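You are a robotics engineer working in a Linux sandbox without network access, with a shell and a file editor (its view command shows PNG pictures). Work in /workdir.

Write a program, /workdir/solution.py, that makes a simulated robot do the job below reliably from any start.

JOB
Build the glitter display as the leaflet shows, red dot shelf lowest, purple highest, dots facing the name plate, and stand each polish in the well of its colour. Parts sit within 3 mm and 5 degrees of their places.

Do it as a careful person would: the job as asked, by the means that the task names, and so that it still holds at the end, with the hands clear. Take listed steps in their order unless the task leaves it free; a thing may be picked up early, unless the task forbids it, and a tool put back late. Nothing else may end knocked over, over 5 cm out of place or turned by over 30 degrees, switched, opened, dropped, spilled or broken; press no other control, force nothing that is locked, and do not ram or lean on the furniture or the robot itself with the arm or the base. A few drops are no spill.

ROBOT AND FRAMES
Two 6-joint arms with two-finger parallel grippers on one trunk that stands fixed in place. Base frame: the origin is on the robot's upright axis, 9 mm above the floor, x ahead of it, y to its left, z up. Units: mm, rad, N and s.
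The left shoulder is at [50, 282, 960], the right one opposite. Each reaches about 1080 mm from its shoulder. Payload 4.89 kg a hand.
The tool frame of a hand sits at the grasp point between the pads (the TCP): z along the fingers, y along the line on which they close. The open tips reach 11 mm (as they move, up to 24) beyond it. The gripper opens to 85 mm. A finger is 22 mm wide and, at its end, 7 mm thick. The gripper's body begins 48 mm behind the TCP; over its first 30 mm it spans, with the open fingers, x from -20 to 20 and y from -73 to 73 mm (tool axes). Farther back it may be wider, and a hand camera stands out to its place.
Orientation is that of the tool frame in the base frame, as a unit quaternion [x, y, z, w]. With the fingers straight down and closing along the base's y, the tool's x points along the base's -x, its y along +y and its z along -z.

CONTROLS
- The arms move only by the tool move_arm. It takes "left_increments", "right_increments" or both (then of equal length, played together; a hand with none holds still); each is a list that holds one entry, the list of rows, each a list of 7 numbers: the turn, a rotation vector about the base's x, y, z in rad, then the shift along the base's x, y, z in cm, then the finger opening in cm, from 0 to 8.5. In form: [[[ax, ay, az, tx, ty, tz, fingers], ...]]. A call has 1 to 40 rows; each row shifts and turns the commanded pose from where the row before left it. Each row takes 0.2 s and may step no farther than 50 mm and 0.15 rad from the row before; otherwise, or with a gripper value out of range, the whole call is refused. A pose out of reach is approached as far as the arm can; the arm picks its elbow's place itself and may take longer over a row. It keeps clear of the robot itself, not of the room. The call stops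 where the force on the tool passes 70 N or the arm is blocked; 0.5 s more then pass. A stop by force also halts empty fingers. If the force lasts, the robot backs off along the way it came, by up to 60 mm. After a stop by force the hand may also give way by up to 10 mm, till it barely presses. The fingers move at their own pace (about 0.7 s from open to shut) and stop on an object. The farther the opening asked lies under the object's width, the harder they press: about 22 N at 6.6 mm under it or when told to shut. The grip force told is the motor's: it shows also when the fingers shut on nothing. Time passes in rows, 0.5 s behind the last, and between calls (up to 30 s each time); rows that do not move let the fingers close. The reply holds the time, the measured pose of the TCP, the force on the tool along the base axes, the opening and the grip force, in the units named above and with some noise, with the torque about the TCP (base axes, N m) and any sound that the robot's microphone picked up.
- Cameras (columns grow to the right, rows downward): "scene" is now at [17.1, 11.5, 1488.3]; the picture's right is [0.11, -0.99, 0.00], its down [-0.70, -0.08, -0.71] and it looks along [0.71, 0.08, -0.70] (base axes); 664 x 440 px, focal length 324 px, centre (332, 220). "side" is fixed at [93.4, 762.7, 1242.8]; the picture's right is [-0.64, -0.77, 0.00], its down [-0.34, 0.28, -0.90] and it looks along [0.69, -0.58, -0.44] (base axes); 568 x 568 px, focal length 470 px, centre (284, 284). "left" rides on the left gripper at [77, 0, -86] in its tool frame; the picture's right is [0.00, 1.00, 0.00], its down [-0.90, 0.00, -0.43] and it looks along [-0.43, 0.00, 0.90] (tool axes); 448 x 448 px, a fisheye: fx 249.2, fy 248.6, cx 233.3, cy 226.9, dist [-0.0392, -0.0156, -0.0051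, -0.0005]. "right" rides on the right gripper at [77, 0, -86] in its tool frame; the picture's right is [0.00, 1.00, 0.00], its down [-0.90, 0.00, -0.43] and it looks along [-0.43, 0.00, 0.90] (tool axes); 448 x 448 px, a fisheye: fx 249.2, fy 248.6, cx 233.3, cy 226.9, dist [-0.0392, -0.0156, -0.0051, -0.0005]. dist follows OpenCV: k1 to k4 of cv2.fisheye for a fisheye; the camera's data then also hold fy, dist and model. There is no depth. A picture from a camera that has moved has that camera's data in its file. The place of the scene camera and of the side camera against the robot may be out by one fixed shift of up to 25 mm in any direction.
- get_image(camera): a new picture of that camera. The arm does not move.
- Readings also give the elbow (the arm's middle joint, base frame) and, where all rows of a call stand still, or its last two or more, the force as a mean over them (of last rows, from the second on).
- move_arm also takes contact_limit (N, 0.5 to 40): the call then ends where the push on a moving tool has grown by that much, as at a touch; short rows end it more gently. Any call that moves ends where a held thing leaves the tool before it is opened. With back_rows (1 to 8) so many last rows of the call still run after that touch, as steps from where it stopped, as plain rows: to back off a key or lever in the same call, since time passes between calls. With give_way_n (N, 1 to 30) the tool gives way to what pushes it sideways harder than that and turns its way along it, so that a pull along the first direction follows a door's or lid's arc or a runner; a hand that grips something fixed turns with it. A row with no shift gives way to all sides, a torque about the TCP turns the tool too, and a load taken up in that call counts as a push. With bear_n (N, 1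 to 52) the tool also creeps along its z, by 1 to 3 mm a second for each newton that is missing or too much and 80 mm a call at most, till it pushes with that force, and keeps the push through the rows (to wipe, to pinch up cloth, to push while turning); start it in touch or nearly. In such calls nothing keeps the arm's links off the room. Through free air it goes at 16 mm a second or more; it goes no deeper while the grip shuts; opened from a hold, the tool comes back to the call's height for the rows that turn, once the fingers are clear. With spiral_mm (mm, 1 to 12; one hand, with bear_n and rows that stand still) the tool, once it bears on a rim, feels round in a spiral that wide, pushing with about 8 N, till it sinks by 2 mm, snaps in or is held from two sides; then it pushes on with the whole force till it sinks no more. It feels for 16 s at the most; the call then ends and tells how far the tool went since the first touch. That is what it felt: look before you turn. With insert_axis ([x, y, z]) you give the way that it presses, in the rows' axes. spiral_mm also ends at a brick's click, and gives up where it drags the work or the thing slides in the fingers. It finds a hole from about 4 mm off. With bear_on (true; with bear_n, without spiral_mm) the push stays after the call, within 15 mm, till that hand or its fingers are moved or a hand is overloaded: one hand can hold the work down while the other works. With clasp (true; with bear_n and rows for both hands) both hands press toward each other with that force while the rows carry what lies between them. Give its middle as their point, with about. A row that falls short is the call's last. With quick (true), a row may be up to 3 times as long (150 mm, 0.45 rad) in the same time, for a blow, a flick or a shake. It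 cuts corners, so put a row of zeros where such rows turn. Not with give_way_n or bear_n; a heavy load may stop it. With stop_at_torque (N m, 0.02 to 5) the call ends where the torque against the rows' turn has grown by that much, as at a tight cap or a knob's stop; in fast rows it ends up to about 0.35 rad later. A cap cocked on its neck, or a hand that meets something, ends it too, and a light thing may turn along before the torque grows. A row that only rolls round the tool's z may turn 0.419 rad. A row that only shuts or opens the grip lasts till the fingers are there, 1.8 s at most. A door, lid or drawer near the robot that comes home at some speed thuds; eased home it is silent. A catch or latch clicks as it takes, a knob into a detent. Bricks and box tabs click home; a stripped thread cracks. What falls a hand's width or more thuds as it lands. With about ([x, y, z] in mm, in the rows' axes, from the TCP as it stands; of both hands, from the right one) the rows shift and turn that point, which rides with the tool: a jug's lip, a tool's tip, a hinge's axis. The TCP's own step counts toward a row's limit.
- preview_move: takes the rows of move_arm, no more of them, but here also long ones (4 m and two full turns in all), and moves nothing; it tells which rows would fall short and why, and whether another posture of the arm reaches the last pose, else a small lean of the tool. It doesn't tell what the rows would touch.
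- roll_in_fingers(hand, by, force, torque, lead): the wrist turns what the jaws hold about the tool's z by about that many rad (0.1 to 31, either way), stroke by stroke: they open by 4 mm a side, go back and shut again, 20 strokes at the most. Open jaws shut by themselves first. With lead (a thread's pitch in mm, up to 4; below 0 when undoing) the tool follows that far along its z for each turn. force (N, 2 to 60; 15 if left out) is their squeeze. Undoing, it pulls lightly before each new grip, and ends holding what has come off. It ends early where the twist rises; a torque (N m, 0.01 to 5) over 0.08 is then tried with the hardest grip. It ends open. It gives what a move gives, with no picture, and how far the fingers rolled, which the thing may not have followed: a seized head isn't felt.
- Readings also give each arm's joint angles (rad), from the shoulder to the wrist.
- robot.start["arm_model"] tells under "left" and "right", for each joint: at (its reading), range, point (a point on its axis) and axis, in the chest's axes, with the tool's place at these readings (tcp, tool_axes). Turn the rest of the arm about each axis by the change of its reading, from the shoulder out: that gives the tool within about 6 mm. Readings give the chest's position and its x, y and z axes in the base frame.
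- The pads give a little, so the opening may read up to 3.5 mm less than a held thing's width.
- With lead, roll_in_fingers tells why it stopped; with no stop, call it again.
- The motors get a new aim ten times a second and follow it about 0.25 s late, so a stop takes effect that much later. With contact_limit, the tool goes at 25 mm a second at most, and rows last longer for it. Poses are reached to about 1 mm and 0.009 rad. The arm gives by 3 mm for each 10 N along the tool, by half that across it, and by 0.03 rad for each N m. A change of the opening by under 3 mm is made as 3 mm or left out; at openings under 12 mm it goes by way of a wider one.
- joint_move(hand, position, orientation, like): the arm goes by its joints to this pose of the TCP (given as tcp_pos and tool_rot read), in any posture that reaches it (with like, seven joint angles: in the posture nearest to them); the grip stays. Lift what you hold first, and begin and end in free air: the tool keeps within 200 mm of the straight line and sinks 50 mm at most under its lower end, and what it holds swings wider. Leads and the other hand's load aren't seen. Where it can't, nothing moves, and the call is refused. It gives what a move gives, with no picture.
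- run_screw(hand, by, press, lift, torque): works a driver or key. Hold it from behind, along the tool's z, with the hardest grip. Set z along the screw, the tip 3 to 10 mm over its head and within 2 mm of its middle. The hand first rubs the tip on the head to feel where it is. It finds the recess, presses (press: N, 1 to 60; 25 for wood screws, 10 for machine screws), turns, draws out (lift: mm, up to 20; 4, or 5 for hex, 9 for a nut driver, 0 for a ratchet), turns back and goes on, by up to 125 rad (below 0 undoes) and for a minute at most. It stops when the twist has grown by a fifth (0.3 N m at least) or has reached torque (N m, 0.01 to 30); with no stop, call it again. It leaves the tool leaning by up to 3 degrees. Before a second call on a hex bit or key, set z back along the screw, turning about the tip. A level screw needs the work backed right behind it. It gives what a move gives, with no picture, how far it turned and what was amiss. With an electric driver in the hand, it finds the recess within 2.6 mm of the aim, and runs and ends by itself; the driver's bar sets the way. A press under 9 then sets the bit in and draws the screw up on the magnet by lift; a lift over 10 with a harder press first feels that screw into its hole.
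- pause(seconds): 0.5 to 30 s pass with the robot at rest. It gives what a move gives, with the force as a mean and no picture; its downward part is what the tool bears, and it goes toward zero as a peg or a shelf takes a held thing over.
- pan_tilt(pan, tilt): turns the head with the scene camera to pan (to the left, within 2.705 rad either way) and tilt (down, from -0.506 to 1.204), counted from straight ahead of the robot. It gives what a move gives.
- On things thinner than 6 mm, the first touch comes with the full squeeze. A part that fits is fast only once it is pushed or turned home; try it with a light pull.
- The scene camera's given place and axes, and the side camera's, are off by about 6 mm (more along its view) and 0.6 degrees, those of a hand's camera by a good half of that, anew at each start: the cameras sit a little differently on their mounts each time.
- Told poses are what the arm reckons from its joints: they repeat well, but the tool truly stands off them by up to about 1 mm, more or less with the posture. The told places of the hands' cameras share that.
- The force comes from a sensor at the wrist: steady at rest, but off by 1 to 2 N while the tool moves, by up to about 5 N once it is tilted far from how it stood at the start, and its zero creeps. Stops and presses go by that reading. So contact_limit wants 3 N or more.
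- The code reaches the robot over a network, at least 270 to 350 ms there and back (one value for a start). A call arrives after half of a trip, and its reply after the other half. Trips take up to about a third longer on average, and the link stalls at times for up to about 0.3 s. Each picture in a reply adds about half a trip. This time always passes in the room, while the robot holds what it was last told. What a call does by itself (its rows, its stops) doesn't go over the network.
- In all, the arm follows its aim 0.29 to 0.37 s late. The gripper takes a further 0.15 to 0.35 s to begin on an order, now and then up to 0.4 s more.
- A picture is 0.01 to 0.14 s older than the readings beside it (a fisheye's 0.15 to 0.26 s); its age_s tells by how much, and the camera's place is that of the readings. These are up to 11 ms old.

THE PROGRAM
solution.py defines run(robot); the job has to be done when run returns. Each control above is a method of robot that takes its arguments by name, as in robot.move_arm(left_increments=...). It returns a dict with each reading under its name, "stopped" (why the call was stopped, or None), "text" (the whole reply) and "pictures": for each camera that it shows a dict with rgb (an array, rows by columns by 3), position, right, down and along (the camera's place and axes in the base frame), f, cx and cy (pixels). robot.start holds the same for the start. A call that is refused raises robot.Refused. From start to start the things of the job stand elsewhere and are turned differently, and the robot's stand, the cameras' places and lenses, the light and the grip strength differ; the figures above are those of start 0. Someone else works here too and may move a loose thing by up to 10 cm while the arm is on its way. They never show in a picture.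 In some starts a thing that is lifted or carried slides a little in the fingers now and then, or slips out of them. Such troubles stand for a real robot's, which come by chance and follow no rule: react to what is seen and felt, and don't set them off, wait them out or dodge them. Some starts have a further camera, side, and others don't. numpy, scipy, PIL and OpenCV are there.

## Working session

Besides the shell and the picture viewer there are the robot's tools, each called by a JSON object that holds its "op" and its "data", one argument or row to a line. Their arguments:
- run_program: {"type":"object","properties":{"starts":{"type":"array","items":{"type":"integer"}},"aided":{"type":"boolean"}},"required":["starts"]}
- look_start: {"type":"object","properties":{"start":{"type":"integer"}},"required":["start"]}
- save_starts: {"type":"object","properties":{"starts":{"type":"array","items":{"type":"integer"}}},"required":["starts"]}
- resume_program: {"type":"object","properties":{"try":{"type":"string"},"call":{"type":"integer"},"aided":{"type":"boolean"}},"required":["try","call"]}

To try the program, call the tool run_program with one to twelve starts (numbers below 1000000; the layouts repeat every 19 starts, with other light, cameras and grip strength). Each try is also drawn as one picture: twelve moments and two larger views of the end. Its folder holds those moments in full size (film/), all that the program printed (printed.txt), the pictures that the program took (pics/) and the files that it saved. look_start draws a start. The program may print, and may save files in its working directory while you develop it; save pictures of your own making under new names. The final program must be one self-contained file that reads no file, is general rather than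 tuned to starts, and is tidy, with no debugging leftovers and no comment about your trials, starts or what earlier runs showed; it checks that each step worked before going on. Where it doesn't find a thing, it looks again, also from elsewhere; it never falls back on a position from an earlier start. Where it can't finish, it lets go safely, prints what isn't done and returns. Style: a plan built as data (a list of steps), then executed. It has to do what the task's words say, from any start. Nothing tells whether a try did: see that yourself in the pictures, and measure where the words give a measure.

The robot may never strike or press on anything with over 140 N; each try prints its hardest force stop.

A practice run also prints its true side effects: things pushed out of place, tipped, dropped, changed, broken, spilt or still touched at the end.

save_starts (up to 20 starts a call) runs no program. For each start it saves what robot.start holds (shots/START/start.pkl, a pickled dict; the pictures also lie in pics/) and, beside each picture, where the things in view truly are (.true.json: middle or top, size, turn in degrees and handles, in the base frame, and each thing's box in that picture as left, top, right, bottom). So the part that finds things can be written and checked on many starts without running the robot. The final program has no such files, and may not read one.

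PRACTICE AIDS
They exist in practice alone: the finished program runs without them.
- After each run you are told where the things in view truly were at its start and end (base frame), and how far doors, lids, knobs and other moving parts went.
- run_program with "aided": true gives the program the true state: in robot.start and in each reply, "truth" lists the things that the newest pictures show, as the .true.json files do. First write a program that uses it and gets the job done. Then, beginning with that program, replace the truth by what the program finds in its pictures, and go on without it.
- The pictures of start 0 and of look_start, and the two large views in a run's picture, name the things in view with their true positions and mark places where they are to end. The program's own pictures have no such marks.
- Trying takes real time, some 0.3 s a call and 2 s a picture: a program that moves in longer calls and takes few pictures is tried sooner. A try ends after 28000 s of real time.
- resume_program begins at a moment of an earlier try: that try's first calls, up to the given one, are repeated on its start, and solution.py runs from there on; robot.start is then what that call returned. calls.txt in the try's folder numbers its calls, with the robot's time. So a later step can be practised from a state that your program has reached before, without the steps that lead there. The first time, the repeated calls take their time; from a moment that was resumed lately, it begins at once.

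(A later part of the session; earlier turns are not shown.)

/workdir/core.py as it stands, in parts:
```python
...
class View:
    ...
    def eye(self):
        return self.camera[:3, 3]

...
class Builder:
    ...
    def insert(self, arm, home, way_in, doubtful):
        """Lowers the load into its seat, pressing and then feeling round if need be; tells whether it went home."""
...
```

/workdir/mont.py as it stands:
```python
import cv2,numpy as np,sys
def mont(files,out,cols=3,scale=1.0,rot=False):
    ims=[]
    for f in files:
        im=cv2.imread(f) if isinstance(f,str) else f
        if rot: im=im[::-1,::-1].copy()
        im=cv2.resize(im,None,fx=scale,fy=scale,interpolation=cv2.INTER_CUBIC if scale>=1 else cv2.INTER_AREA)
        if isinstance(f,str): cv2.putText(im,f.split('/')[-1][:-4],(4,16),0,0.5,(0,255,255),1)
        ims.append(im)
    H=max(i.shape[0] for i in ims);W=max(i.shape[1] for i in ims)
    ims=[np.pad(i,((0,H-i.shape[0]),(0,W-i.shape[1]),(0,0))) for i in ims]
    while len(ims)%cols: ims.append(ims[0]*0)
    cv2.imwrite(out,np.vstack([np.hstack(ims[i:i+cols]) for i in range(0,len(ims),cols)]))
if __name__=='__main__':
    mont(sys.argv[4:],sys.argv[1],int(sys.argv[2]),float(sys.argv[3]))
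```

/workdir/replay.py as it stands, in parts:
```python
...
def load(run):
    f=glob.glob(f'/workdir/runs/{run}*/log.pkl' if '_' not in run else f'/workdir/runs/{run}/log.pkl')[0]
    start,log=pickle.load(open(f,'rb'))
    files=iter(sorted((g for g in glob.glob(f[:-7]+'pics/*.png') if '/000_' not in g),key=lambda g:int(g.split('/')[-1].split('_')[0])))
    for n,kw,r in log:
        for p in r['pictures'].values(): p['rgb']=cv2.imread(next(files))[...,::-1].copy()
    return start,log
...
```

View /workdir/runs/017_start95/film.png

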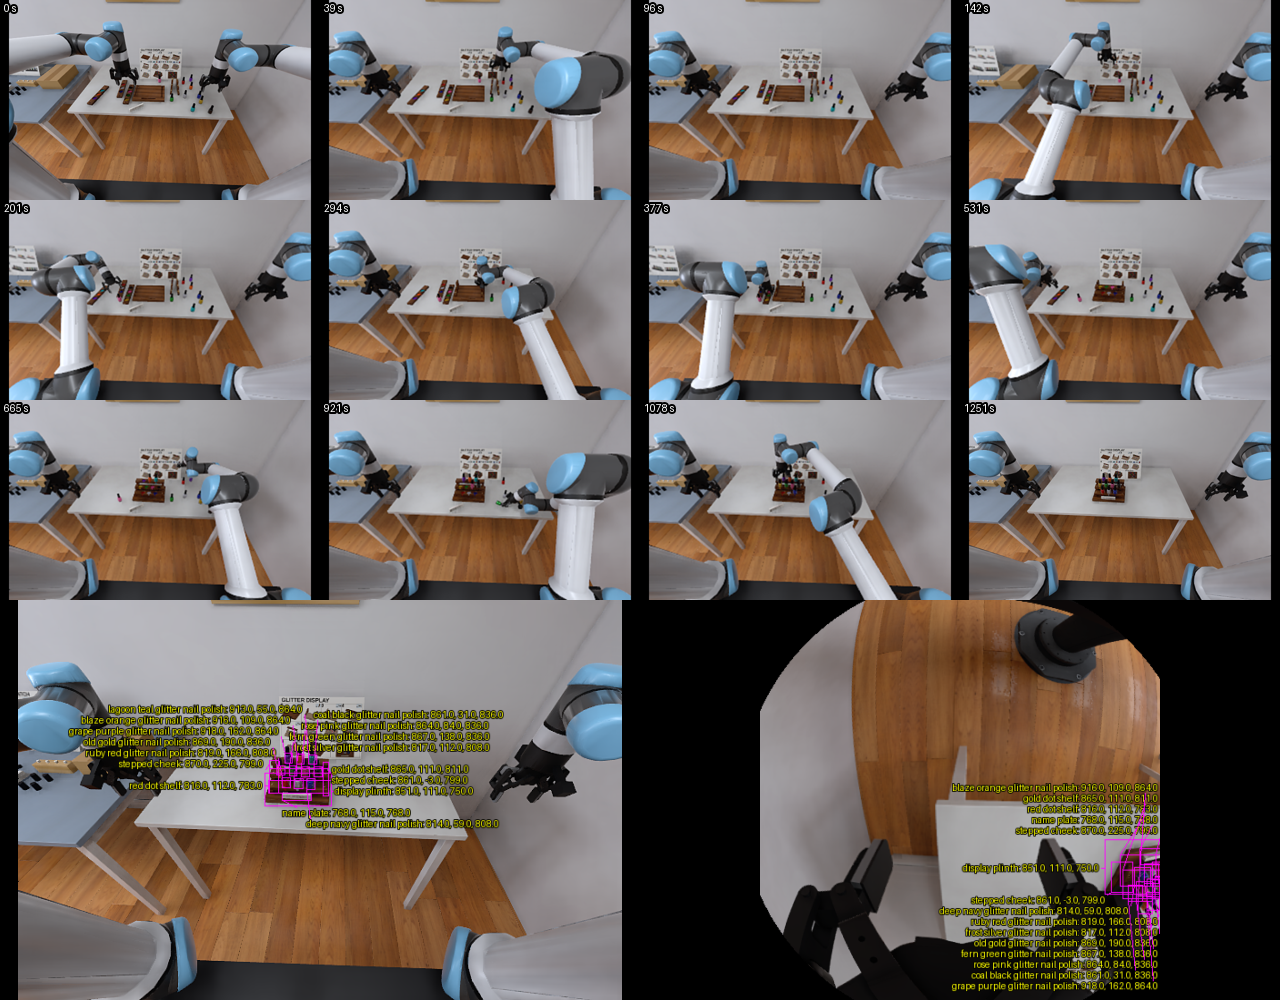

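```bash
cd /workdir && cat drift.py; cat endpics.py; cat runviews.py; ls runs/017_start95/pics | head -12; ls runs/017_start95/film; sed -n '/    def fit(self/,/    def review/p' src/5_scene.py
```

```text
import glob,pickle,re,numpy as np,collections
np.set_printoptions(suppress=True,precision=2,linewidth=200)
D=collections.defaultdict(list)
for d in sorted(glob.glob('runs/01[013]_*')):
    try: st,log=pickle.load(open(d+'/log.pkl','rb'))
    except Exception: continue
    notes=open(d+'/notes.txt').read()
    if 'is built' not in notes: continue
    def rel(i,key):
        T=log[i-1][2]['truth']; a=[t for t in T if key in t['name']]; b=[t for t in T if 'plinth' in t['name']]
        if a and b: return (np.subtract(a[0]['centre'],b[0]['centre'])@[1,1j,0])*np.exp(-1j*np.radians(b[0]['yaw']))
    last=[i+1 for i,c in enumerate(log) if c[0]=='get_image'][-1]
    for n,key,y in [('red polish','red glitter',-35),('silver polish','silver gl',-35),('navy polish','navy gl',-35),('red dot shelf','red dot',-35),('gold dot shelf','gold dot',15),('green polish','green gl',15),('pink polish','pink gl',15),('orange polish','orange gl',65)]:
        m=re.findall(rf'(\d+) seated {n}',notes)
        if m:
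            a,b=rel(int(m[0]),key),rel(last,key)
            if a is not None and b is not None and abs(a-b)<6: D[n].append((a.imag-y,b.imag-y,abs(a-b)>0.5))
for n,v in D.items(): print(n,len(v),'placed, end, share moved',np.mean(v,0),np.std(v,0)[:2])
"""The closing look at the display in each start of a run, from the side of the name plate."""
import sys,glob,json,cv2,numpy as np
from mont import mont
ims=[]
for l in open(f'end{sys.argv[1]}.txt'):
    s,d=l.split('|'); p=np.array(d.split(),float).reshape(16,3); c=p[0]+(0,0,55); front=(p[3]-p[0])*(1,1,0); front/=np.linalg.norm(front)
    fs=sorted((f for f in glob.glob(f'runs/{sys.argv[1]}_start{s}/pics/*.png') if '/000_' not in f),key=lambda g:int(g.split('/')[-1].split('_')[0]))[-4:]
    J=[json.load(open(f[:-3]+'json')) for f in fs]; k=int(np.argmax([(np.array(j['position'])-c)@front for j in J])); j=J[k]; eye=np.array(j['position'])
    a=(c-eye)/np.linalg.norm(c-eye); r=np.cross((0,0,1),front); r-=a*(r@a); r/=np.linalg.norm(r); dn=np.cross(a,r)
    u,v=np.meshgrid(np.linspace(-160,160,320),np.linspace(-140,130,270)); P=(c+u[...,None]*r+v[...,None]*dn-eye)@np.array([j['right'],j['down'],j['along']]).T
    rho=np.hypot(P[...,0],P[...,1]); th=np.arctan2(rho,P[...,2]); g=th*np.polyval([*j['dist'][::-1],1],th**2)/rho
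    im=cv2.remap(cv2.imread(fs[k]),np.float32(j['cx']+j['f']*g*P[...,0]),np.float32(j['cy']+j['fy']*g*P[...,1]),cv2.INTER_CUBIC); im=((im/255.)**.65*255).astype('uint8'); cv2.putText(im,s,(4,20),0,.7,(0,0,255),2); ims.append(im)
mont(ims,'pics/a.png',5,1.0)
from dev import *
import replay,types
def run_views(run):
    """index (len(log) after the call) -> (view, truth, opening)"""
    start,log=replay.load(run); rob=types.SimpleNamespace(start=start); arms={h:Arm(rob,h) for h in('left','right')}; out={}
    for h,a in arms.items(): a.mount=calibrate([r['pictures'][h] for n,k,r in log if n=='get_image' and h in r['pictures']][:5],a.told_mount)
    for i,(n,k,r) in enumerate(log):
        if n=='get_image':
            a=arms[k['camera']]; v=a.view(r['pictures'][a.name]); v.truth=r.get('truth'); v.opening=a.opening; v.hand=a.name; v.raw=r['pictures'][a.name]['rgb']; out[i+1]=v
        else:
            for a in arms.values(): a.read(r)
    return out
def tpose(t): return frame([*t['centre'][:2],t['foot_top_z'][0]],np.radians(t['yaw'])*Z)
def crop(v,P,half=50,size=330,pts=None,pts2=None):
    c=v.project(np.array(P,float)); k=size/2/half
    im=cv2.warpAffine(np.uint8(np.clip(v.rgb[...,::-1]*.95,0,1)**.65*255),np.array([[k,0,size/2-k*c[0]],[0,k,size/2-k*c[1]]]),(size,size),flags=cv2.INTER_CUBIC)
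    for ps,col in((pts,(0,0,255)),(pts2,(0,255,0))):
        if ps is not None:
            for p in (v.project(ps)-c)*k+size/2: cv2.circle(im,(int(round(p[0])),int(round(p[1]))),1,col,-1)
    return im
000_left.json
000_left.png
000_right.json
000_right.png
000_scene.json
000_scene.png
000_side.json
000_side.png
004_left.json
004_left.png
006_left.json
006_left.png
00_0s.png
01_39s.png
02_96s.png
03_142s.png
04_201s.png
05_294s.png
06_377s.png
07_531s.png
08_665s.png
09_921s.png
10_1078s.png
11_1251s.png
    def fit(self, part, guess, views, **options):
        """Fits the part, with all that is built into it, in the four views that show it best."""
        skin, place = apply(guess, part.shape.skin), guess[:3, 3]
        views = sorted(views, key=lambda view: norm(view.eye - place) - 1000 * view.shows(view.project(skin)).mean())
        group = self.group(part)
        placed = [replace(member, pose=guess if member is part else guess @ member.seat) for member in group]
        return fit_pose(placed, views[:4], self.others(*group), **options)

    def level_fit(self, part, guess, views):
        """A fit that keeps the guess's height and lean. The plate's ends are faint, so it is tried along its length."""
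        shifts = range(-15, 16, 5) if part.kind == "plate" and abs(guess[2, 0]) < 0.5 else [0]
        fits = {shift: self.fit(part, guess @ frame(shift * X), views) for shift in shifts}
        best = fits[max(shifts, key=lambda shift: fits[shift].score - 0.003 * abs(shift))]
        return replace(best, pose=part.shape.set_down(best.pose, part.shape.level(guess)))

    def table_fit(self, part, guess, views):
        """The fit of the part as it rests on the table in the way nearest to the guess."""
        return self.level_fit(part, part.shape.set_down(part.shape.levelled(guess), self.table), views)

    def snug_fit(self, part, pose, views):
        return self.fit(part, pose, views, freedom=SNUG, reaches=(3, 2, 2))

    # Finding parts

    def find_table(self, views):
        """Finds the table's height by that of the plinth."""
        chart, shape = Chart(views, (640, -350), (1100, 450)), self.plinth.shape
        level = min(range(660, 860, 10), key=lambda z: chart.disagreement("wood", z)) - 15
        fits = [self.fit(self.plinth, guess, views, freedom=FLAT + (0, 0, 20, 0, 0, 0))
                for guess in chart.candidates(shape, shape.attitudes([UPRIGHT], [level]), 4)]
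        best = max(fits, key=lambda fit: fit.score, default=Fit(None))
        if best.score > SURE["plinth"]:
            self.table = best.pose[2, 3]

    def identify(self, views, low, high, fallen):
        """Looks for the missing parts in a stretch of the table: standing or, if they may have fallen, anyhow."""
        chart = Chart(views, low, high)
        for likely, caution in [(self.standing, 1.3), (self.anyhow, 1)] if fallen else [(self.standing, 1)]:
            for part in self.missing():
                fits = [fit for fit in likely(part, chart) if fit.seen > 0.5 and self.has_room(part, fit.pose)]
                best = max(fits, key=lambda fit: fit.score * min(fit.seen, 0.7) ** 0.5, default=Fit(None))
                if fits and (fallen or best.score < 1.2 * SURE[part.kind]): note('ident', part, best, shifted(frame(), best.pose[:3, 3] * (1, 1, 0) + self.table * Z))  #DBG
                if best.score > caution * min(SURE[member.kind] for member in self.group(part)):
                    self.accept(part, best.pose, views)

    def standing(self, part, chart):
        """Likely fits of a part that stands on the table."""
        attitudes = part.shape.attitudes([UPRIGHT], [self.table])
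        if part is self.plinth and part.pose is not None:
            attitudes = [pose for pose in attitudes if pose[:3, 0] @ part.pose[:3, 0] > 0.7]
        guesses = chart.candidates(part.shape, attitudes, 6)
        if part.pose is not None and self.stands(part):
            guesses.append(part.pose)
        fits = sorted((self.fit(part, guess, chart.views) for guess in guesses), key=lambda fit: -fit.score)
        return [self.table_fit(part, fit.pose, chart.views) for fit in fits if self.has_room(part, fit.pose)]

    def anyhow(self, part, chart):
        """Likely fits of a part that lies on the table, leans on other parts or sits in its seat."""
        if part is self.plinth or not self.plinth.found:
            return self.standing(part, chart)
        shape, views = part.shape, chart.views
        guesses = [chart.candidates(shape, shape.attitudes(shape.rests, self.table + np.array(levels)), 10)
                   for levels in ([0], range(8, 33, 8), range(40, 113, 8))]
        lying = [self.fit(part, guess, views) for guess in guesses[0]]
        leaning = [self.fit(part, guess, views, freedom=FREE) for guess in [self.place_of(part), *sum(guesses, [])]]
        lying, leaning = (sorted(fits, key=lambda fit: -fit.score)[:5] for fits in (lying, leaning))
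        fits = [self.table_fit(part, fit.pose, views) for fit in lying + leaning]
        for fit in (self.fit(part, rough.pose, views, freedom=FREE) for rough in leaning):
            if self.is_propped(replace(part, pose=fit.pose)):
                fits.append(replace(fit, edges=0.9 * fit.edges))    # a freer fit has to do better
        return fits + [self.snug_fit(part, self.place_of(part), views)]

    def is_propped(self, part):
        """Whether it touches another part, and does not sink into the table."""
        return part.shape.level(part.pose) > self.table - 5 and min(map(part.distance_to, self.obstacles(part))) < 10

    def has_room(self, part, pose):
        core = apply(pose, np.array([pinch[0] for pinch in part.shape.pinches], float))
        return all(other.distance(core).min() > -2 for other in self.others(*self.group(part)))

    def accept(self, part, pose, views):
        """Notes where a part has been found; its marks tell the ways round that its outline does not."""
        if part is self.plinth and part.pose is None:
            pose = max(pose, pose @ HALF_TURN, key=lambda way: slot_marks(way, views))
        if part.kind == "plate" and lean_of(pose) > 1:
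            pose = max(pose, pose @ shifted(DOWN, 30 * Z), key=lambda way: letter_marks(way, views))
        seats = self.place_of(part) @ part.shape.turns() if part is not self.plinth and self.plinth.found else []
        if any(gap(part.shape, pose, seat) < part.shape.slack + 2.5 for seat in seats):
            self.build_in(part)
        else:
            self.put(part, pose)

    # Checking on parts

    def measure(self, part, views):
        """Measures a part's place anew; it is missing if the last of the views does not show it there."""
        fit = self.level_fit(part, part.pose, views)
        note('cmp', part, fit)  #DBG
        if len(views) > 1: note('last', part, self.fit(part, fit.pose, views[-1:]), fit.pose)  #DBG
        if self.fit(part, fit.pose, views[-1:]).score < LIKELY[part.kind]:
            self.lose(part)
            raise Trouble(f"the {part.name} is not where it was")
        self.put(part, fit.pose)

    def review(self, parts, views):
```

```bash
cd /workdir && cat > /tmp/rect95.py <<'E'
import sys,glob,json,cv2,numpy as np
sys.path.insert(0,'/workdir')
from mont import mont
d='runs/017_start95/'
idx=[l.split()[:2] for l in open(d+'calls.txt') if 'get_image' in l]
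fs=sorted((f for f in glob.glob(d+'pics/*.png') if '/000_' not in f),key=lambda g:int(g.split('/')[-1].split('_')[0]))
idx=idx[len(idx)-len(fs):]
ims=[];last=-99
def rect(c,yaw):
    a=np.radians(yaw);R=np.array([[np.cos(a),-np.sin(a)],[np.sin(a),np.cos(a)]]);return np.array([(-137,-102),(137,-102),(137,102),(-137,102)])@R.T+c
for (n,t),f in zip(idx,fs):
    j=json.load(open(f[:-3]+'json'));eye=np.array(j['position'])
    if np.hypot(eye[0]-800,eye[1]-115)>190 or float(t)-last<28: continue
    last=float(t)
    v,u=np.meshgrid(np.arange(1010,690,-1.),np.arange(275,-45,-1.),indexing='ij')
    P=(np.stack([v,u,0*u+761],-1)-eye)@np.array([j['right'],j['down'],j['along']]).T
    rho=np.hypot(P[...,0],P[...,1]); th=np.arctan2(rho,P[...,2]); g=th*np.polyval([*j['dist'][::-1],1],th**2)/rho
    im=cv2.remap(cv2.imread(f),np.float32(j['cx']+j['f']*g*P[...,0]),np.float32(j['cy']+j['fy']*g*P[...,1]),cv2.INTER_CUBIC); im=((im/255.)**.65*255).astype('uint8')
    q=rect((855,115),-90); cv2.polylines(im,[np.int32(np.c_[275-q[:,1],1010-q[:,0]])],True,(0,255,0),1)
    cv2.putText(im,f'{n} {t}',(4,20),0,.7,(0,0,255),2); ims.append(im)
print(len(ims)); mont(ims[:20],'pics/a.png',5,1.0)
E
python3 /tmp/rect95.py
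```

```text
26
```

View /workdir/pics/a.png

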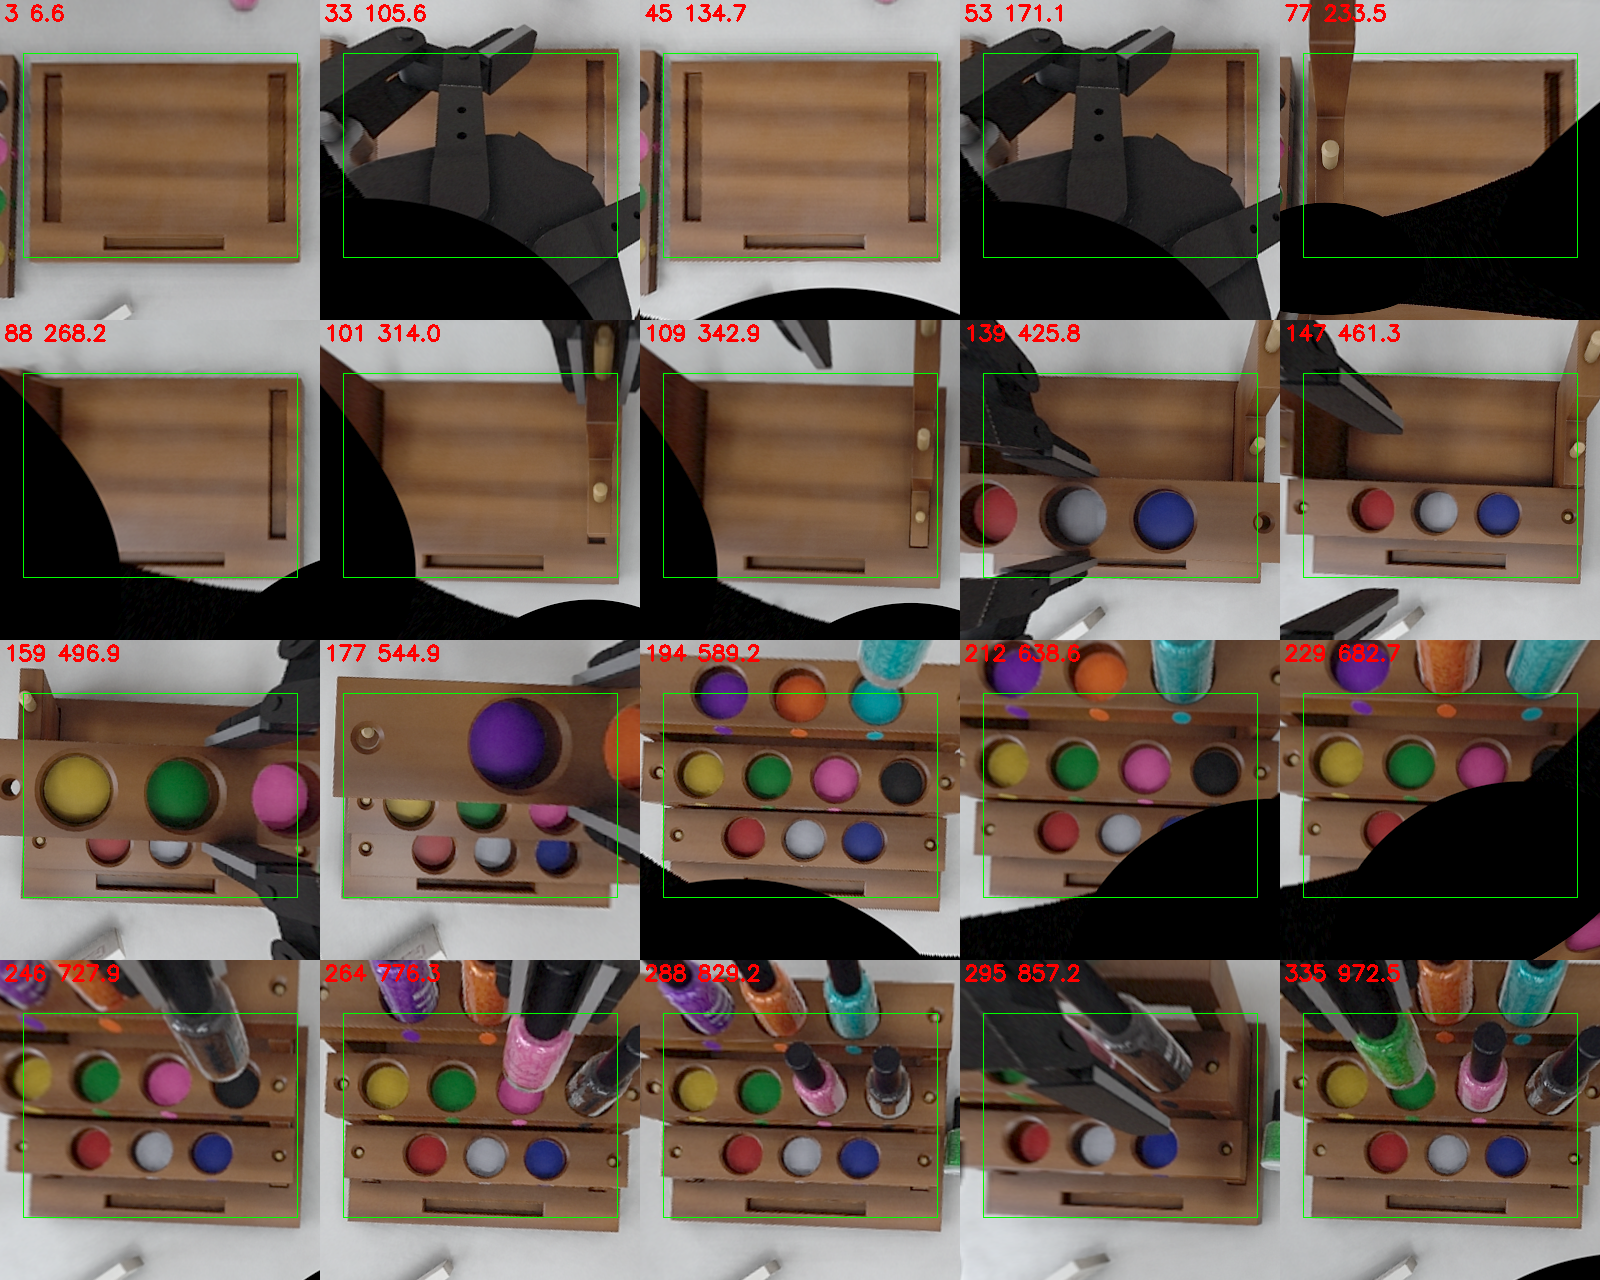

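{"op": "run_program", "data": {
  "starts": [96,97,98,99,100,101,102,103,104],
  "aided": false
}}

```text
start 96: the program ran to its end; ended at 1014 s after 362 calls; force stops 0; side effects: none; picture: runs/018_start96/film.png
truly, at the start (base frame, mm): display plinth middle [889.0, 143.0, 746.0], turned 91.0 degrees; stepped cheek middle [865.0, -30.0, 781.0], turned -86.0 degrees; stepped cheek middle [872.0, -81.0, 781.0], turned -93.0 degrees; name plate middle [658.0, 221.0, 750.0], turned -106.0 degrees; ruby red glitter nail polish middle [731.0, 34.0, 762.0], turned 32.0 degrees; frost silver glitter nail polish middle [1002.0, -132.0, 762.0], turned 27.0 degrees; deep navy glitter nail polish middle [708.0, 114.0, 762.0], turned -140.0 degrees; red dot shelf middle [733.0, 440.0, 743.0], turned 3.0 degrees; old gold glitter nail polish middle [1014.0, -213.0, 762.0], turned -88.0 degrees; fern green glitter nail polish middle [661.0, -44.0, 762.0], turned 130.0 degrees; rose pink glitter nail polish middle [746.0, -139.0, 762.0], turned -164.0 degrees; coal black glitter nail polish middle [1004.0, -286.0, 762.0], turned 133.0 degrees; gold dot shelf middle [767.0, 332.0, 743.0], turned -4.0 degrees; grape purple glitter nail polish middle [665.0, -195.0, 762.0], turned 44.0 degrees; blaze orange glitter nail polish middle [801.0, -303.0, 762.0], turned 132.0 degrees; lagoon teal glitter nail polish middle [830.0, -182.0, 762.0], turned -19.0 degrees
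truly, at the end (base frame, mm): display plinth middle [889.0, 143.0, 746.0], turned 91.0 degrees; stepped cheek middle [871.0, 257.0, 795.0], turned 91.0 degrees; stepped cheek middle [876.0, 30.0, 795.0], turned 91.0 degrees; name plate middle [970.0, 145.0, 764.0], turned -89.0 degrees; ruby red glitter nail polish middle [925.0, 92.0, 804.0], turned -132.0 degrees; frost silver glitter nail polish middle [924.0, 146.0, 804.0], turned -107.0 degrees; deep navy glitter nail polish middle [923.0, 198.0, 804.0], turned 72.0 degrees; red dot shelf middle [923.0, 145.0, 779.0], turned 91.0 degrees; old gold glitter nail polish middle [876.0, 64.0, 832.0], turned -12.0 degrees; fern green glitter nail polish middle [876.0, 116.0, 832.0], turned 147.0 degrees; rose pink glitter nail polish middle [875.0, 170.0, 832.0], turned -147.0 degrees; coal black glitter nail polish middle [874.0, 224.0, 832.0], turned 165.0 degrees; gold dot shelf middle [874.0, 144.0, 807.0], turned 91.0 degrees; grape purple glitter nail polish middle [826.0, 90.0, 860.0], turned 60.0 degrees; blaze orange glitter nail polish middle [825.0, 142.0, 860.0], turned 164.0 degrees; lagoon teal glitter nail polish middle [824.0, 196.0, 860.0], turned -2.0 degrees
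The display is built.

start 97: the program ran to its end; ended at 866 s after 340 calls; force stops 0; side effects: none; picture: runs/018_start97/film.png
truly, at the start (base frame, mm): display plinth middle [833.0, 8.0, 760.0], turned -95.0 degrees; stepped cheek middle [857.0, -172.0, 795.0], turned -99.0 degrees; stepped cheek middle [835.0, -218.0, 795.0], turned -88.0 degrees; name plate middle [658.0, 5.0, 764.0], turned 48.0 degrees; ruby red glitter nail polish middle [830.0, -463.0, 776.0], turned -177.0 degrees; frost silver glitter nail polish middle [901.0, -299.0, 776.0], turned -120.0 degrees; deep navy glitter nail polish middle [994.0, -227.0, 776.0], turned -72.0 degrees; red dot shelf middle [843.0, 291.0, 757.0], turned -5.0 degrees; old gold glitter nail polish middle [980.0, -150.0, 776.0], turned -57.0 degrees; fern green glitter nail polish middle [700.0, -306.0, 776.0], turned -6.0 degrees; rose pink glitter nail polish middle [957.0, -410.0, 776.0], turned -56.0 degrees; coal black glitter nail polish middle [641.0, -272.0, 776.0], turned -13.0 degrees; gold dot shelf middle [764.0, 220.0, 757.0], turned 173.0 degrees; grape purple glitter nail polish middle [752.0, -348.0, 776.0], turned -166.0 degrees; blaze orange glitter nail polish middle [698.0, -251.0, 776.0], turned -175.0 degrees; lagoon teal glitter nail polish middle [663.0, -162.0, 776.0], turned 129.0 degrees
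truly, at the end (base frame, mm): display plinth middle [831.0, 6.0, 760.0], turned -95.0 degrees; stepped cheek middle [837.0, -109.0, 809.0], turned -95.0 degrees; stepped cheek middle [856.0, 118.0, 809.0], turned -95.0 degrees; name plate middle [750.0, 13.0, 778.0], turned 85.0 degrees; ruby red glitter nail polish middle [802.0, 61.0, 818.0], turned -136.0 degrees; frost silver glitter nail polish middle [797.0, 9.0, 818.0], turned -111.0 degrees; deep navy glitter nail polish middle [792.0, -45.0, 818.0], turned -77.0 degrees; red dot shelf middle [796.0, 8.0, 793.0], turned -95.0 degrees; old gold glitter nail polish middle [853.0, 84.0, 846.0], turned -47.0 degrees; fern green glitter nail polish middle [849.0, 31.0, 846.0], turned 19.0 degrees; rose pink glitter nail polish middle [843.0, -22.0, 846.0], turned -31.0 degrees; coal black glitter nail polish middle [838.0, -75.0, 846.0], turned -2.0 degrees; gold dot shelf middle [846.0, 5.0, 821.0], turned -95.0 degrees; grape purple glitter nail polish middle [900.0, 54.0, 874.0], turned -140.0 degrees; blaze orange glitter nail polish middle [895.0, 0.0, 874.0], turned -150.0 degrees; lagoon teal glitter nail polish middle [891.0, -53.0, 874.0], turned 140.0 degrees
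The display is built.

start 98: the program ran to its end; ended at 866 s after 339 calls; force stops 0; side effects: none; picture: runs/018_start98/film.png
truly, at the start (base frame, mm): display plinth middle [900.0, 114.0, 742.0], turned -95.0 degrees; stepped cheek middle [885.0, -74.0, 777.0], turned -96.0 degrees; stepped cheek middle [887.0, -111.0, 777.0], turned -94.0 degrees; name plate middle [1031.0, -42.0, 746.0], turned 90.0 degrees; ruby red glitter nail polish middle [694.0, -350.0, 758.0], turned -51.0 degrees; frost silver glitter nail polish middle [750.0, -255.0, 758.0], turned 105.0 degrees; deep navy glitter nail polish middle [861.0, -343.0, 758.0], turned -29.0 degrees; red dot shelf middle [928.0, 407.0, 739.0], turned 1.0 degrees; old gold glitter nail polish middle [815.0, -200.0, 758.0], turned -60.0 degrees; fern green glitter nail polish middle [752.0, -120.0, 758.0], turned 75.0 degrees; rose pink glitter nail polish middle [898.0, -164.0, 758.0], turned -174.0 degrees; coal black glitter nail polish middle [686.0, -287.0, 758.0], turned 88.0 degrees; gold dot shelf middle [924.0, 323.0, 739.0], turned -2.0 degrees; grape purple glitter nail polish middle [674.0, -55.0, 758.0], turned 73.0 degrees; blaze orange glitter nail polish middle [916.0, -235.0, 758.0], turned -178.0 degrees; lagoon teal glitter nail polish middle [1017.0, -168.0, 758.0], turned 113.0 degrees
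truly, at the end (base frame, mm): display plinth middle [859.0, 114.0, 742.0], turned -95.0 degrees; stepped cheek middle [864.0, -1.0, 791.0], turned -95.0 degrees; stepped cheek middle [885.0, 226.0, 791.0], turned -95.0 degrees; name plate middle [778.0, 121.0, 760.0], turned 85.0 degrees; ruby red glitter nail polish middle [829.0, 170.0, 800.0], turned -11.0 degrees; frost silver glitter nail polish middle [825.0, 116.0, 800.0], turned 130.0 degrees; deep navy glitter nail polish middle [820.0, 62.0, 800.0], turned -4.0 degrees; red dot shelf middle [825.0, 117.0, 775.0], turned -95.0 degrees; old gold glitter nail polish middle [883.0, 193.0, 828.0], turned -36.0 degrees; fern green glitter nail polish middle [876.0, 139.0, 828.0], turned 100.0 degrees; rose pink glitter nail polish middle [872.0, 85.0, 828.0], turned -163.0 degrees; coal black glitter nail polish middle [867.0, 32.0, 828.0], turned 113.0 degrees; gold dot shelf middle [875.0, 112.0, 803.0], turned -95.0 degrees; grape purple glitter nail polish middle [929.0, 162.0, 856.0], turned 98.0 degrees; blaze orange glitter nail polish middle [923.0, 108.0, 856.0], turned -154.0 degrees; lagoon teal glitter nail polish middle [918.0, 55.0, 856.0], turned 138.0 degrees
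The display is built.

start 99: the program ran to its end; ended at 1095 s after 418 calls; force stops 0; side effects: none; picture: runs/018_start99/film.png
truly, at the start (base frame, mm): display plinth middle [881.0, 50.0, 748.0], turned 171.0 degrees; stepped cheek middle [900.0, -123.0, 782.0], turned -117.0 degrees; stepped cheek middle [913.0, -194.0, 782.0], turned -100.0 degrees; name plate middle [701.0, 75.0, 752.0], turned -95.0 degrees; ruby red glitter nail polish middle [676.0, -110.0, 764.0], turned -27.0 degrees; frost silver glitter nail polish middle [788.0, -257.0, 764.0], turned -60.0 degrees; deep navy glitter nail polish middle [679.0, -356.0, 764.0], turned -61.0 degrees; red dot shelf middle [874.0, 322.0, 745.0], turned -6.0 degrees; old gold glitter nail polish middle [922.0, -453.0, 764.0], turned 34.0 degrees; fern green glitter nail polish middle [733.0, -122.0, 764.0], turned 174.0 degrees; rose pink glitter nail polish middle [646.0, -235.0, 764.0], turned -160.0 degrees; coal black glitter nail polish middle [725.0, -201.0, 764.0], turned 2.0 degrees; gold dot shelf middle [941.0, 221.0, 745.0], turned 4.0 degrees; grape purple glitter nail polish middle [854.0, -305.0, 764.0], turned -47.0 degrees; blaze orange glitter nail polish middle [917.0, -326.0, 764.0], turned -47.0 degrees; lagoon teal glitter nail polish middle [1036.0, -400.0, 764.0], turned -104.0 degrees
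truly, at the end (base frame, mm): display plinth middle [881.0, 50.0, 748.0], turned 171.0 degrees; stepped cheek middle [766.0, 52.0, 796.0], turned 171.0 degrees; stepped cheek middle [992.0, 18.0, 796.0], turned 171.0 degrees; name plate middle [893.0, 131.0, 766.0], turned -8.0 degrees; ruby red glitter nail polish middle [940.0, 76.0, 806.0], turned -51.0 degrees; frost silver glitter nail polish middle [887.0, 84.0, 806.0], turned -84.0 degrees; deep navy glitter nail polish middle [832.0, 92.0, 806.0], turned -177.0 degrees; red dot shelf middle [887.0, 84.0, 781.0], turned 172.0 degrees; old gold glitter nail polish middle [960.0, 24.0, 834.0], turned 101.0 degrees; fern green glitter nail polish middle [906.0, 32.0, 834.0], turned 150.0 degrees; rose pink glitter nail polish middle [853.0, 40.0, 834.0], turned 176.0 degrees; coal black glitter nail polish middle [800.0, 47.0, 834.0], turned -6.0 degrees; gold dot shelf middle [879.0, 35.0, 809.0], turned 172.0 degrees; grape purple glitter nail polish middle [926.0, -22.0, 862.0], turned -25.0 degrees; blaze orange glitter nail polish middle [872.0, -14.0, 862.0], turned -25.0 degrees; lagoon teal glitter nail polish middle [819.0, -6.0, 862.0], turned -82.0 degrees
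Trying to seat the left cheek: it slipped out of the fingers
Trying to seat the red dot shelf: the fingers met something on their way down
Trying to seat the red dot shelf: the red dot shelf is not where it was
The display is built.

start 100: the program ran to its end; ended at 1111 s after 410 calls; force stops 0; side effects: none; picture: runs/018_start100/film.png
truly, at the start (base frame, mm): display plinth middle [906.0, 175.0, 751.0], turned -176.0 degrees; stepped cheek middle [837.0, -48.0, 786.0], turned -94.0 degrees; stepped cheek middle [896.0, -100.0, 786.0], turned -90.0 degrees; name plate middle [814.0, -264.0, 755.0], turned 72.0 degrees; ruby red glitter nail polish middle [634.0, -130.0, 767.0], turned 154.0 degrees; frost silver glitter nail polish middle [1021.0, -139.0, 767.0], turned -91.0 degrees; deep navy glitter nail polish middle [754.0, -236.0, 767.0], turned -148.0 degrees; red dot shelf middle [887.0, 421.0, 748.0], turned -4.0 degrees; old gold glitter nail polish middle [871.0, -257.0, 767.0], turned 158.0 degrees; fern green glitter nail polish middle [898.0, -178.0, 767.0], turned -171.0 degrees; rose pink glitter nail polish middle [834.0, 2.0, 767.0], turned 66.0 degrees; coal black glitter nail polish middle [653.0, -36.0, 767.0], turned 70.0 degrees; gold dot shelf middle [879.0, 344.0, 748.0], turned -1.0 degrees; grape purple glitter nail polish middle [814.0, -375.0, 767.0], turned -110.0 degrees; blaze orange glitter nail polish middle [697.0, 159.0, 767.0], turned -124.0 degrees; lagoon teal glitter nail polish middle [922.0, -340.0, 767.0], turned -7.0 degrees
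truly, at the end (base frame, mm): display plinth middle [906.0, 175.0, 751.0], turned -176.0 degrees; stepped cheek middle [794.0, 151.0, 800.0], turned -176.0 degrees; stepped cheek middle [1021.0, 168.0, 800.0], turned -176.0 degrees; name plate middle [900.0, 256.0, 769.0], turned 4.0 degrees; ruby red glitter nail polish middle [958.0, 213.0, 809.0], turned 143.0 degrees; frost silver glitter nail polish middle [905.0, 209.0, 809.0], turned -118.0 degrees; deep navy glitter nail polish middle [851.0, 205.0, 809.0], turned -143.0 degrees; red dot shelf middle [905.0, 209.0, 784.0], turned -176.0 degrees; old gold glitter nail polish middle [988.0, 165.0, 837.0], turned 131.0 degrees; fern green glitter nail polish middle [935.0, 161.0, 837.0], turned 148.0 degrees; rose pink glitter nail polish middle [881.0, 158.0, 837.0], turned 25.0 degrees; coal black glitter nail polish middle [828.0, 154.0, 837.0], turned 89.0 degrees; gold dot shelf middle [908.0, 159.0, 812.0], turned -176.0 degrees; grape purple glitter nail polish middle [965.0, 113.0, 865.0], turned 149.0 degrees; blaze orange glitter nail polish middle [911.0, 110.0, 865.0], turned -120.0 degrees; lagoon teal glitter nail polish middle [858.0, 106.0, 865.0], turned 28.0 degrees
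The display is built.

start 101: the program ran to its end; ended at 898 s after 329 calls; force stops 0; side effects: none; picture: runs/018_start101/film.png
truly, at the start (base frame, mm): display plinth middle [836.0, 39.0, 750.0], turned -92.0 degrees; stepped cheek middle [903.0, -133.0, 785.0], turned -97.0 degrees; stepped cheek middle [860.0, -234.0, 785.0], turned -79.0 degrees; name plate middle [625.0, 89.0, 754.0], turned -119.0 degrees; ruby red glitter nail polish middle [685.0, -286.0, 766.0], turned 145.0 degrees; frost silver glitter nail polish middle [619.0, -406.0, 766.0], turned -23.0 degrees; deep navy glitter nail polish middle [689.0, -110.0, 766.0], turned -37.0 degrees; red dot shelf middle [892.0, 508.0, 747.0], turned -178.0 degrees; old gold glitter nail polish middle [932.0, -336.0, 766.0], turned -15.0 degrees; fern green glitter nail polish middle [1019.0, -156.0, 766.0], turned -7.0 degrees; rose pink glitter nail polish middle [637.0, -173.0, 766.0], turned 88.0 degrees; coal black glitter nail polish middle [913.0, -430.0, 766.0], turned -91.0 degrees; gold dot shelf middle [799.0, 243.0, 747.0], turned 175.0 degrees; grape purple glitter nail polish middle [751.0, -224.0, 766.0], turned -84.0 degrees; blaze orange glitter nail polish middle [1048.0, -352.0, 766.0], turned -96.0 degrees; lagoon teal glitter nail polish middle [791.0, -318.0, 766.0], turned -75.0 degrees
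truly, at the end (base frame, mm): display plinth middle [834.0, 41.0, 750.0], turned -94.0 degrees; stepped cheek middle [841.0, -74.0, 799.0], turned -94.0 degrees; stepped cheek middle [857.0, 154.0, 799.0], turned -94.0 degrees; name plate middle [752.0, 47.0, 768.0], turned -94.0 degrees; ruby red glitter nail polish middle [804.0, 97.0, 808.0], turned 172.0 degrees; frost silver glitter nail polish middle [801.0, 44.0, 808.0], turned 18.0 degrees; deep navy glitter nail polish middle [795.0, -9.0, 808.0], turned -26.0 degrees; red dot shelf middle [800.0, 43.0, 783.0], turned -94.0 degrees; old gold glitter nail polish middle [855.0, 121.0, 836.0], turned 11.0 degrees; fern green glitter nail polish middle [850.0, 67.0, 836.0], turned 5.0 degrees; rose pink glitter nail polish middle [848.0, 13.0, 836.0], turned 99.0 degrees; coal black glitter nail polish middle [843.0, -40.0, 836.0], turned -66.0 degrees; gold dot shelf middle [849.0, 40.0, 811.0], turned -94.0 degrees; grape purple glitter nail polish middle [902.0, 90.0, 864.0], turned -72.0 degrees; blaze orange glitter nail polish middle [898.0, 36.0, 864.0], turned -70.0 degrees; lagoon teal glitter nail polish middle [896.0, -19.0, 864.0], turned -64.0 degrees
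The display is built.

start 102: the program ran to its end; ended at 845 s after 325 calls; force stops 0; side effects: none; picture: runs/018_start102/film.png
truly, at the start (base frame, mm): display plinth middle [802.0, 205.0, 751.0], turned -82.0 degrees; stepped cheek middle [889.0, 22.0, 786.0], turned -78.0 degrees; stepped cheek middle [850.0, -82.0, 786.0], turned -75.0 degrees; name plate middle [627.0, 148.0, 755.0], turned 84.0 degrees; ruby red glitter nail polish middle [923.0, -180.0, 767.0], turned -12.0 degrees; frost silver glitter nail polish middle [741.0, -135.0, 767.0], turned -94.0 degrees; deep navy glitter nail polish middle [721.0, -250.0, 767.0], turned -51.0 degrees; red dot shelf middle [710.0, 481.0, 748.0], turned 10.0 degrees; old gold glitter nail polish middle [1043.0, -116.0, 767.0], turned 33.0 degrees; fern green glitter nail polish middle [925.0, -298.0, 767.0], turned 83.0 degrees; rose pink glitter nail polish middle [1007.0, -31.0, 767.0], turned -76.0 degrees; coal black glitter nail polish middle [733.0, -70.0, 767.0], turned -177.0 degrees; gold dot shelf middle [837.0, 420.0, 748.0], turned -175.0 degrees; grape purple glitter nail polish middle [756.0, 6.0, 767.0], turned 41.0 degrees; blaze orange glitter nail polish middle [674.0, -138.0, 767.0], turned 156.0 degrees; lagoon teal glitter nail polish middle [812.0, -238.0, 767.0], turned -32.0 degrees
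truly, at the end (base frame, mm): display plinth middle [802.0, 205.0, 751.0], turned -82.0 degrees; stepped cheek middle [801.0, 320.0, 800.0], turned -82.0 degrees; stepped cheek middle [832.0, 94.0, 800.0], turned -82.0 degrees; name plate middle [720.0, 193.0, 769.0], turned 98.0 degrees; ruby red glitter nail polish middle [761.0, 253.0, 809.0], turned 27.0 degrees; frost silver glitter nail polish middle [768.0, 200.0, 809.0], turned -71.0 degrees; deep navy glitter nail polish middle [775.0, 147.0, 809.0], turned -27.0 degrees; red dot shelf middle [767.0, 200.0, 784.0], turned -82.0 degrees; old gold glitter nail polish middle [806.0, 287.0, 837.0], turned 56.0 degrees; fern green glitter nail polish middle [814.0, 234.0, 837.0], turned 122.0 degrees; rose pink glitter nail polish middle [820.0, 181.0, 837.0], turned -68.0 degrees; coal black glitter nail polish middle [827.0, 128.0, 837.0], turned -154.0 degrees; gold dot shelf middle [817.0, 207.0, 812.0], turned -82.0 degrees; grape purple glitter nail polish middle [859.0, 267.0, 865.0], turned 49.0 degrees; blaze orange glitter nail polish middle [866.0, 215.0, 865.0], turned 178.0 degrees; lagoon teal glitter nail polish middle [874.0, 161.0, 865.0], turned 5.0 degrees
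The display is built.

start 103: the program ran to its end; ended at 1618 s after 599 calls; force stops 0; side effects: gr red broken; gr red/cap was pushed out of place; gr red/cap was dropped, not set down; picture: runs/018_start103/film.png
truly, at the start (base frame, mm): display plinth middle [903.0, 158.0, 746.0], turned -84.0 degrees; stepped cheek middle [900.0, -26.0, 780.0], turned -88.0 degrees; stepped cheek middle [879.0, -73.0, 780.0], turned -84.0 degrees; name plate middle [721.0, 258.0, 750.0], turned 71.0 degrees; ruby red glitter nail polish middle [687.0, -237.0, 762.0], turned 147.0 degrees; frost silver glitter nail polish middle [719.0, -173.0, 762.0], turned -49.0 degrees; deep navy glitter nail polish middle [1045.0, -297.0, 762.0], turned -108.0 degrees; red dot shelf middle [876.0, 440.0, 743.0], turned -1.0 degrees; old gold glitter nail polish middle [1067.0, -83.0, 762.0], turned -11.0 degrees; fern green glitter nail polish middle [717.0, 107.0, 762.0], turned -159.0 degrees; rose pink glitter nail polish middle [784.0, -172.0, 762.0], turned 6.0 degrees; coal black glitter nail polish middle [801.0, -241.0, 762.0], turned -143.0 degrees; gold dot shelf middle [888.0, 368.0, 743.0], turned -2.0 degrees; grape purple glitter nail polish middle [867.0, -201.0, 762.0], turned -11.0 degrees; blaze orange glitter nail polish middle [710.0, -23.0, 762.0], turned -18.0 degrees; lagoon teal glitter nail polish middle [931.0, -237.0, 762.0], turned -165.0 degrees
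truly, at the end (base frame, mm): display plinth middle [903.0, 158.0, 746.0], turned -84.0 degrees; stepped cheek middle [930.0, 46.0, 794.0], turned -84.0 degrees; stepped cheek middle [906.0, 272.0, 794.0], turned -84.0 degrees; name plate middle [821.0, 149.0, 764.0], turned -84.0 degrees; ruby red glitter nail polish middle [-318.0, -10837.0, -60005.0], turned -71.0 degrees; frost silver glitter nail polish middle [869.0, 154.0, 804.0], turned -28.0 degrees; deep navy glitter nail polish middle [875.0, 100.0, 804.0], turned -87.0 degrees; red dot shelf middle [868.0, 153.0, 779.0], turned -84.0 degrees; old gold glitter nail polish middle [909.0, 239.0, 832.0], turned -5.0 degrees; fern green glitter nail polish middle [915.0, 186.0, 832.0], turned -152.0 degrees; rose pink glitter nail polish middle [920.0, 132.0, 832.0], turned 28.0 degrees; coal black glitter nail polish middle [926.0, 80.0, 832.0], turned -122.0 degrees; gold dot shelf middle [918.0, 159.0, 807.0], turned -84.0 degrees; grape purple glitter nail polish middle [961.0, 217.0, 860.0], turned 11.0 degrees; blaze orange glitter nail polish middle [967.0, 164.0, 860.0], turned 3.0 degrees; lagoon teal glitter nail polish middle [974.0, 112.0, 860.0], turned 141.0 degrees
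Trying to seat the right cheek: it slipped out of the fingers
Trying to seat the red polish: it slipped out of the fingers
Trying to seat the red polish: the red polish is not to be seen
Trying to seat the red polish: the red polish is not to be seen
Trying to seat the red polish: the red polish is not to be seen
Trying to seat the red polish: the red polish is not to be seen
Not done: seat the red polish

start 104: the program ran to its end; ended at 845 s after 323 calls; force stops 0; side effects: none; picture: runs/018_start104/film.png
truly, at the start (base frame, mm): display plinth middle [812.0, 211.0, 755.0], turned -85.0 degrees; stepped cheek middle [875.0, 42.0, 789.0], turned -79.0 degrees; stepped cheek middle [855.0, -25.0, 789.0], turned -79.0 degrees; name plate middle [659.0, 130.0, 759.0], turned 123.0 degrees; ruby red glitter nail polish middle [994.0, -243.0, 770.0], turned 151.0 degrees; frost silver glitter nail polish middle [587.0, 142.0, 770.0], turned -85.0 degrees; deep navy glitter nail polish middle [890.0, -121.0, 770.0], turned 175.0 degrees; red dot shelf middle [772.0, 491.0, 752.0], turned 5.0 degrees; old gold glitter nail polish middle [819.0, -119.0, 770.0], turned 42.0 degrees; fern green glitter nail polish middle [647.0, -130.0, 770.0], turned 70.0 degrees; rose pink glitter nail polish middle [750.0, -246.0, 770.0], turned -58.0 degrees; coal black glitter nail polish middle [713.0, 14.0, 770.0], turned 69.0 degrees; gold dot shelf middle [809.0, 417.0, 752.0], turned -172.0 degrees; grape purple glitter nail polish middle [858.0, -212.0, 770.0], turned -30.0 degrees; blaze orange glitter nail polish middle [978.0, 149.0, 770.0], turned 163.0 degrees; lagoon teal glitter nail polish middle [639.0, -33.0, 770.0], turned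 -26.0 degrees
truly, at the end (base frame, mm): display plinth middle [812.0, 211.0, 755.0], turned -85.0 degrees; stepped cheek middle [838.0, 99.0, 803.0], turned -85.0 degrees; stepped cheek middle [817.0, 326.0, 803.0], turned -85.0 degrees; name plate middle [730.0, 203.0, 773.0], turned 95.0 degrees; ruby red glitter nail polish middle [774.0, 261.0, 812.0], turned -173.0 degrees; frost silver glitter nail polish middle [779.0, 208.0, 812.0], turned -78.0 degrees; deep navy glitter nail polish middle [783.0, 154.0, 812.0], turned -164.0 degrees; red dot shelf middle [778.0, 208.0, 788.0], turned -85.0 degrees; old gold glitter nail polish middle [820.0, 292.0, 840.0], turned 77.0 degrees; fern green glitter nail polish middle [824.0, 239.0, 840.0], turned 90.0 degrees; rose pink glitter nail polish middle [829.0, 184.0, 840.0], turned -22.0 degrees; coal black glitter nail polish middle [833.0, 132.0, 840.0], turned 74.0 degrees; gold dot shelf middle [827.0, 212.0, 816.0], turned -85.0 degrees; grape purple glitter nail polish middle [872.0, 271.0, 868.0], turned 5.0 degrees; blaze orange glitter nail polish middle [878.0, 217.0, 868.0], turned 93.0 degrees; lagoon teal glitter nail polish middle [881.0, 164.0, 868.0], turned -6.0 degrees
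The display is built.
```

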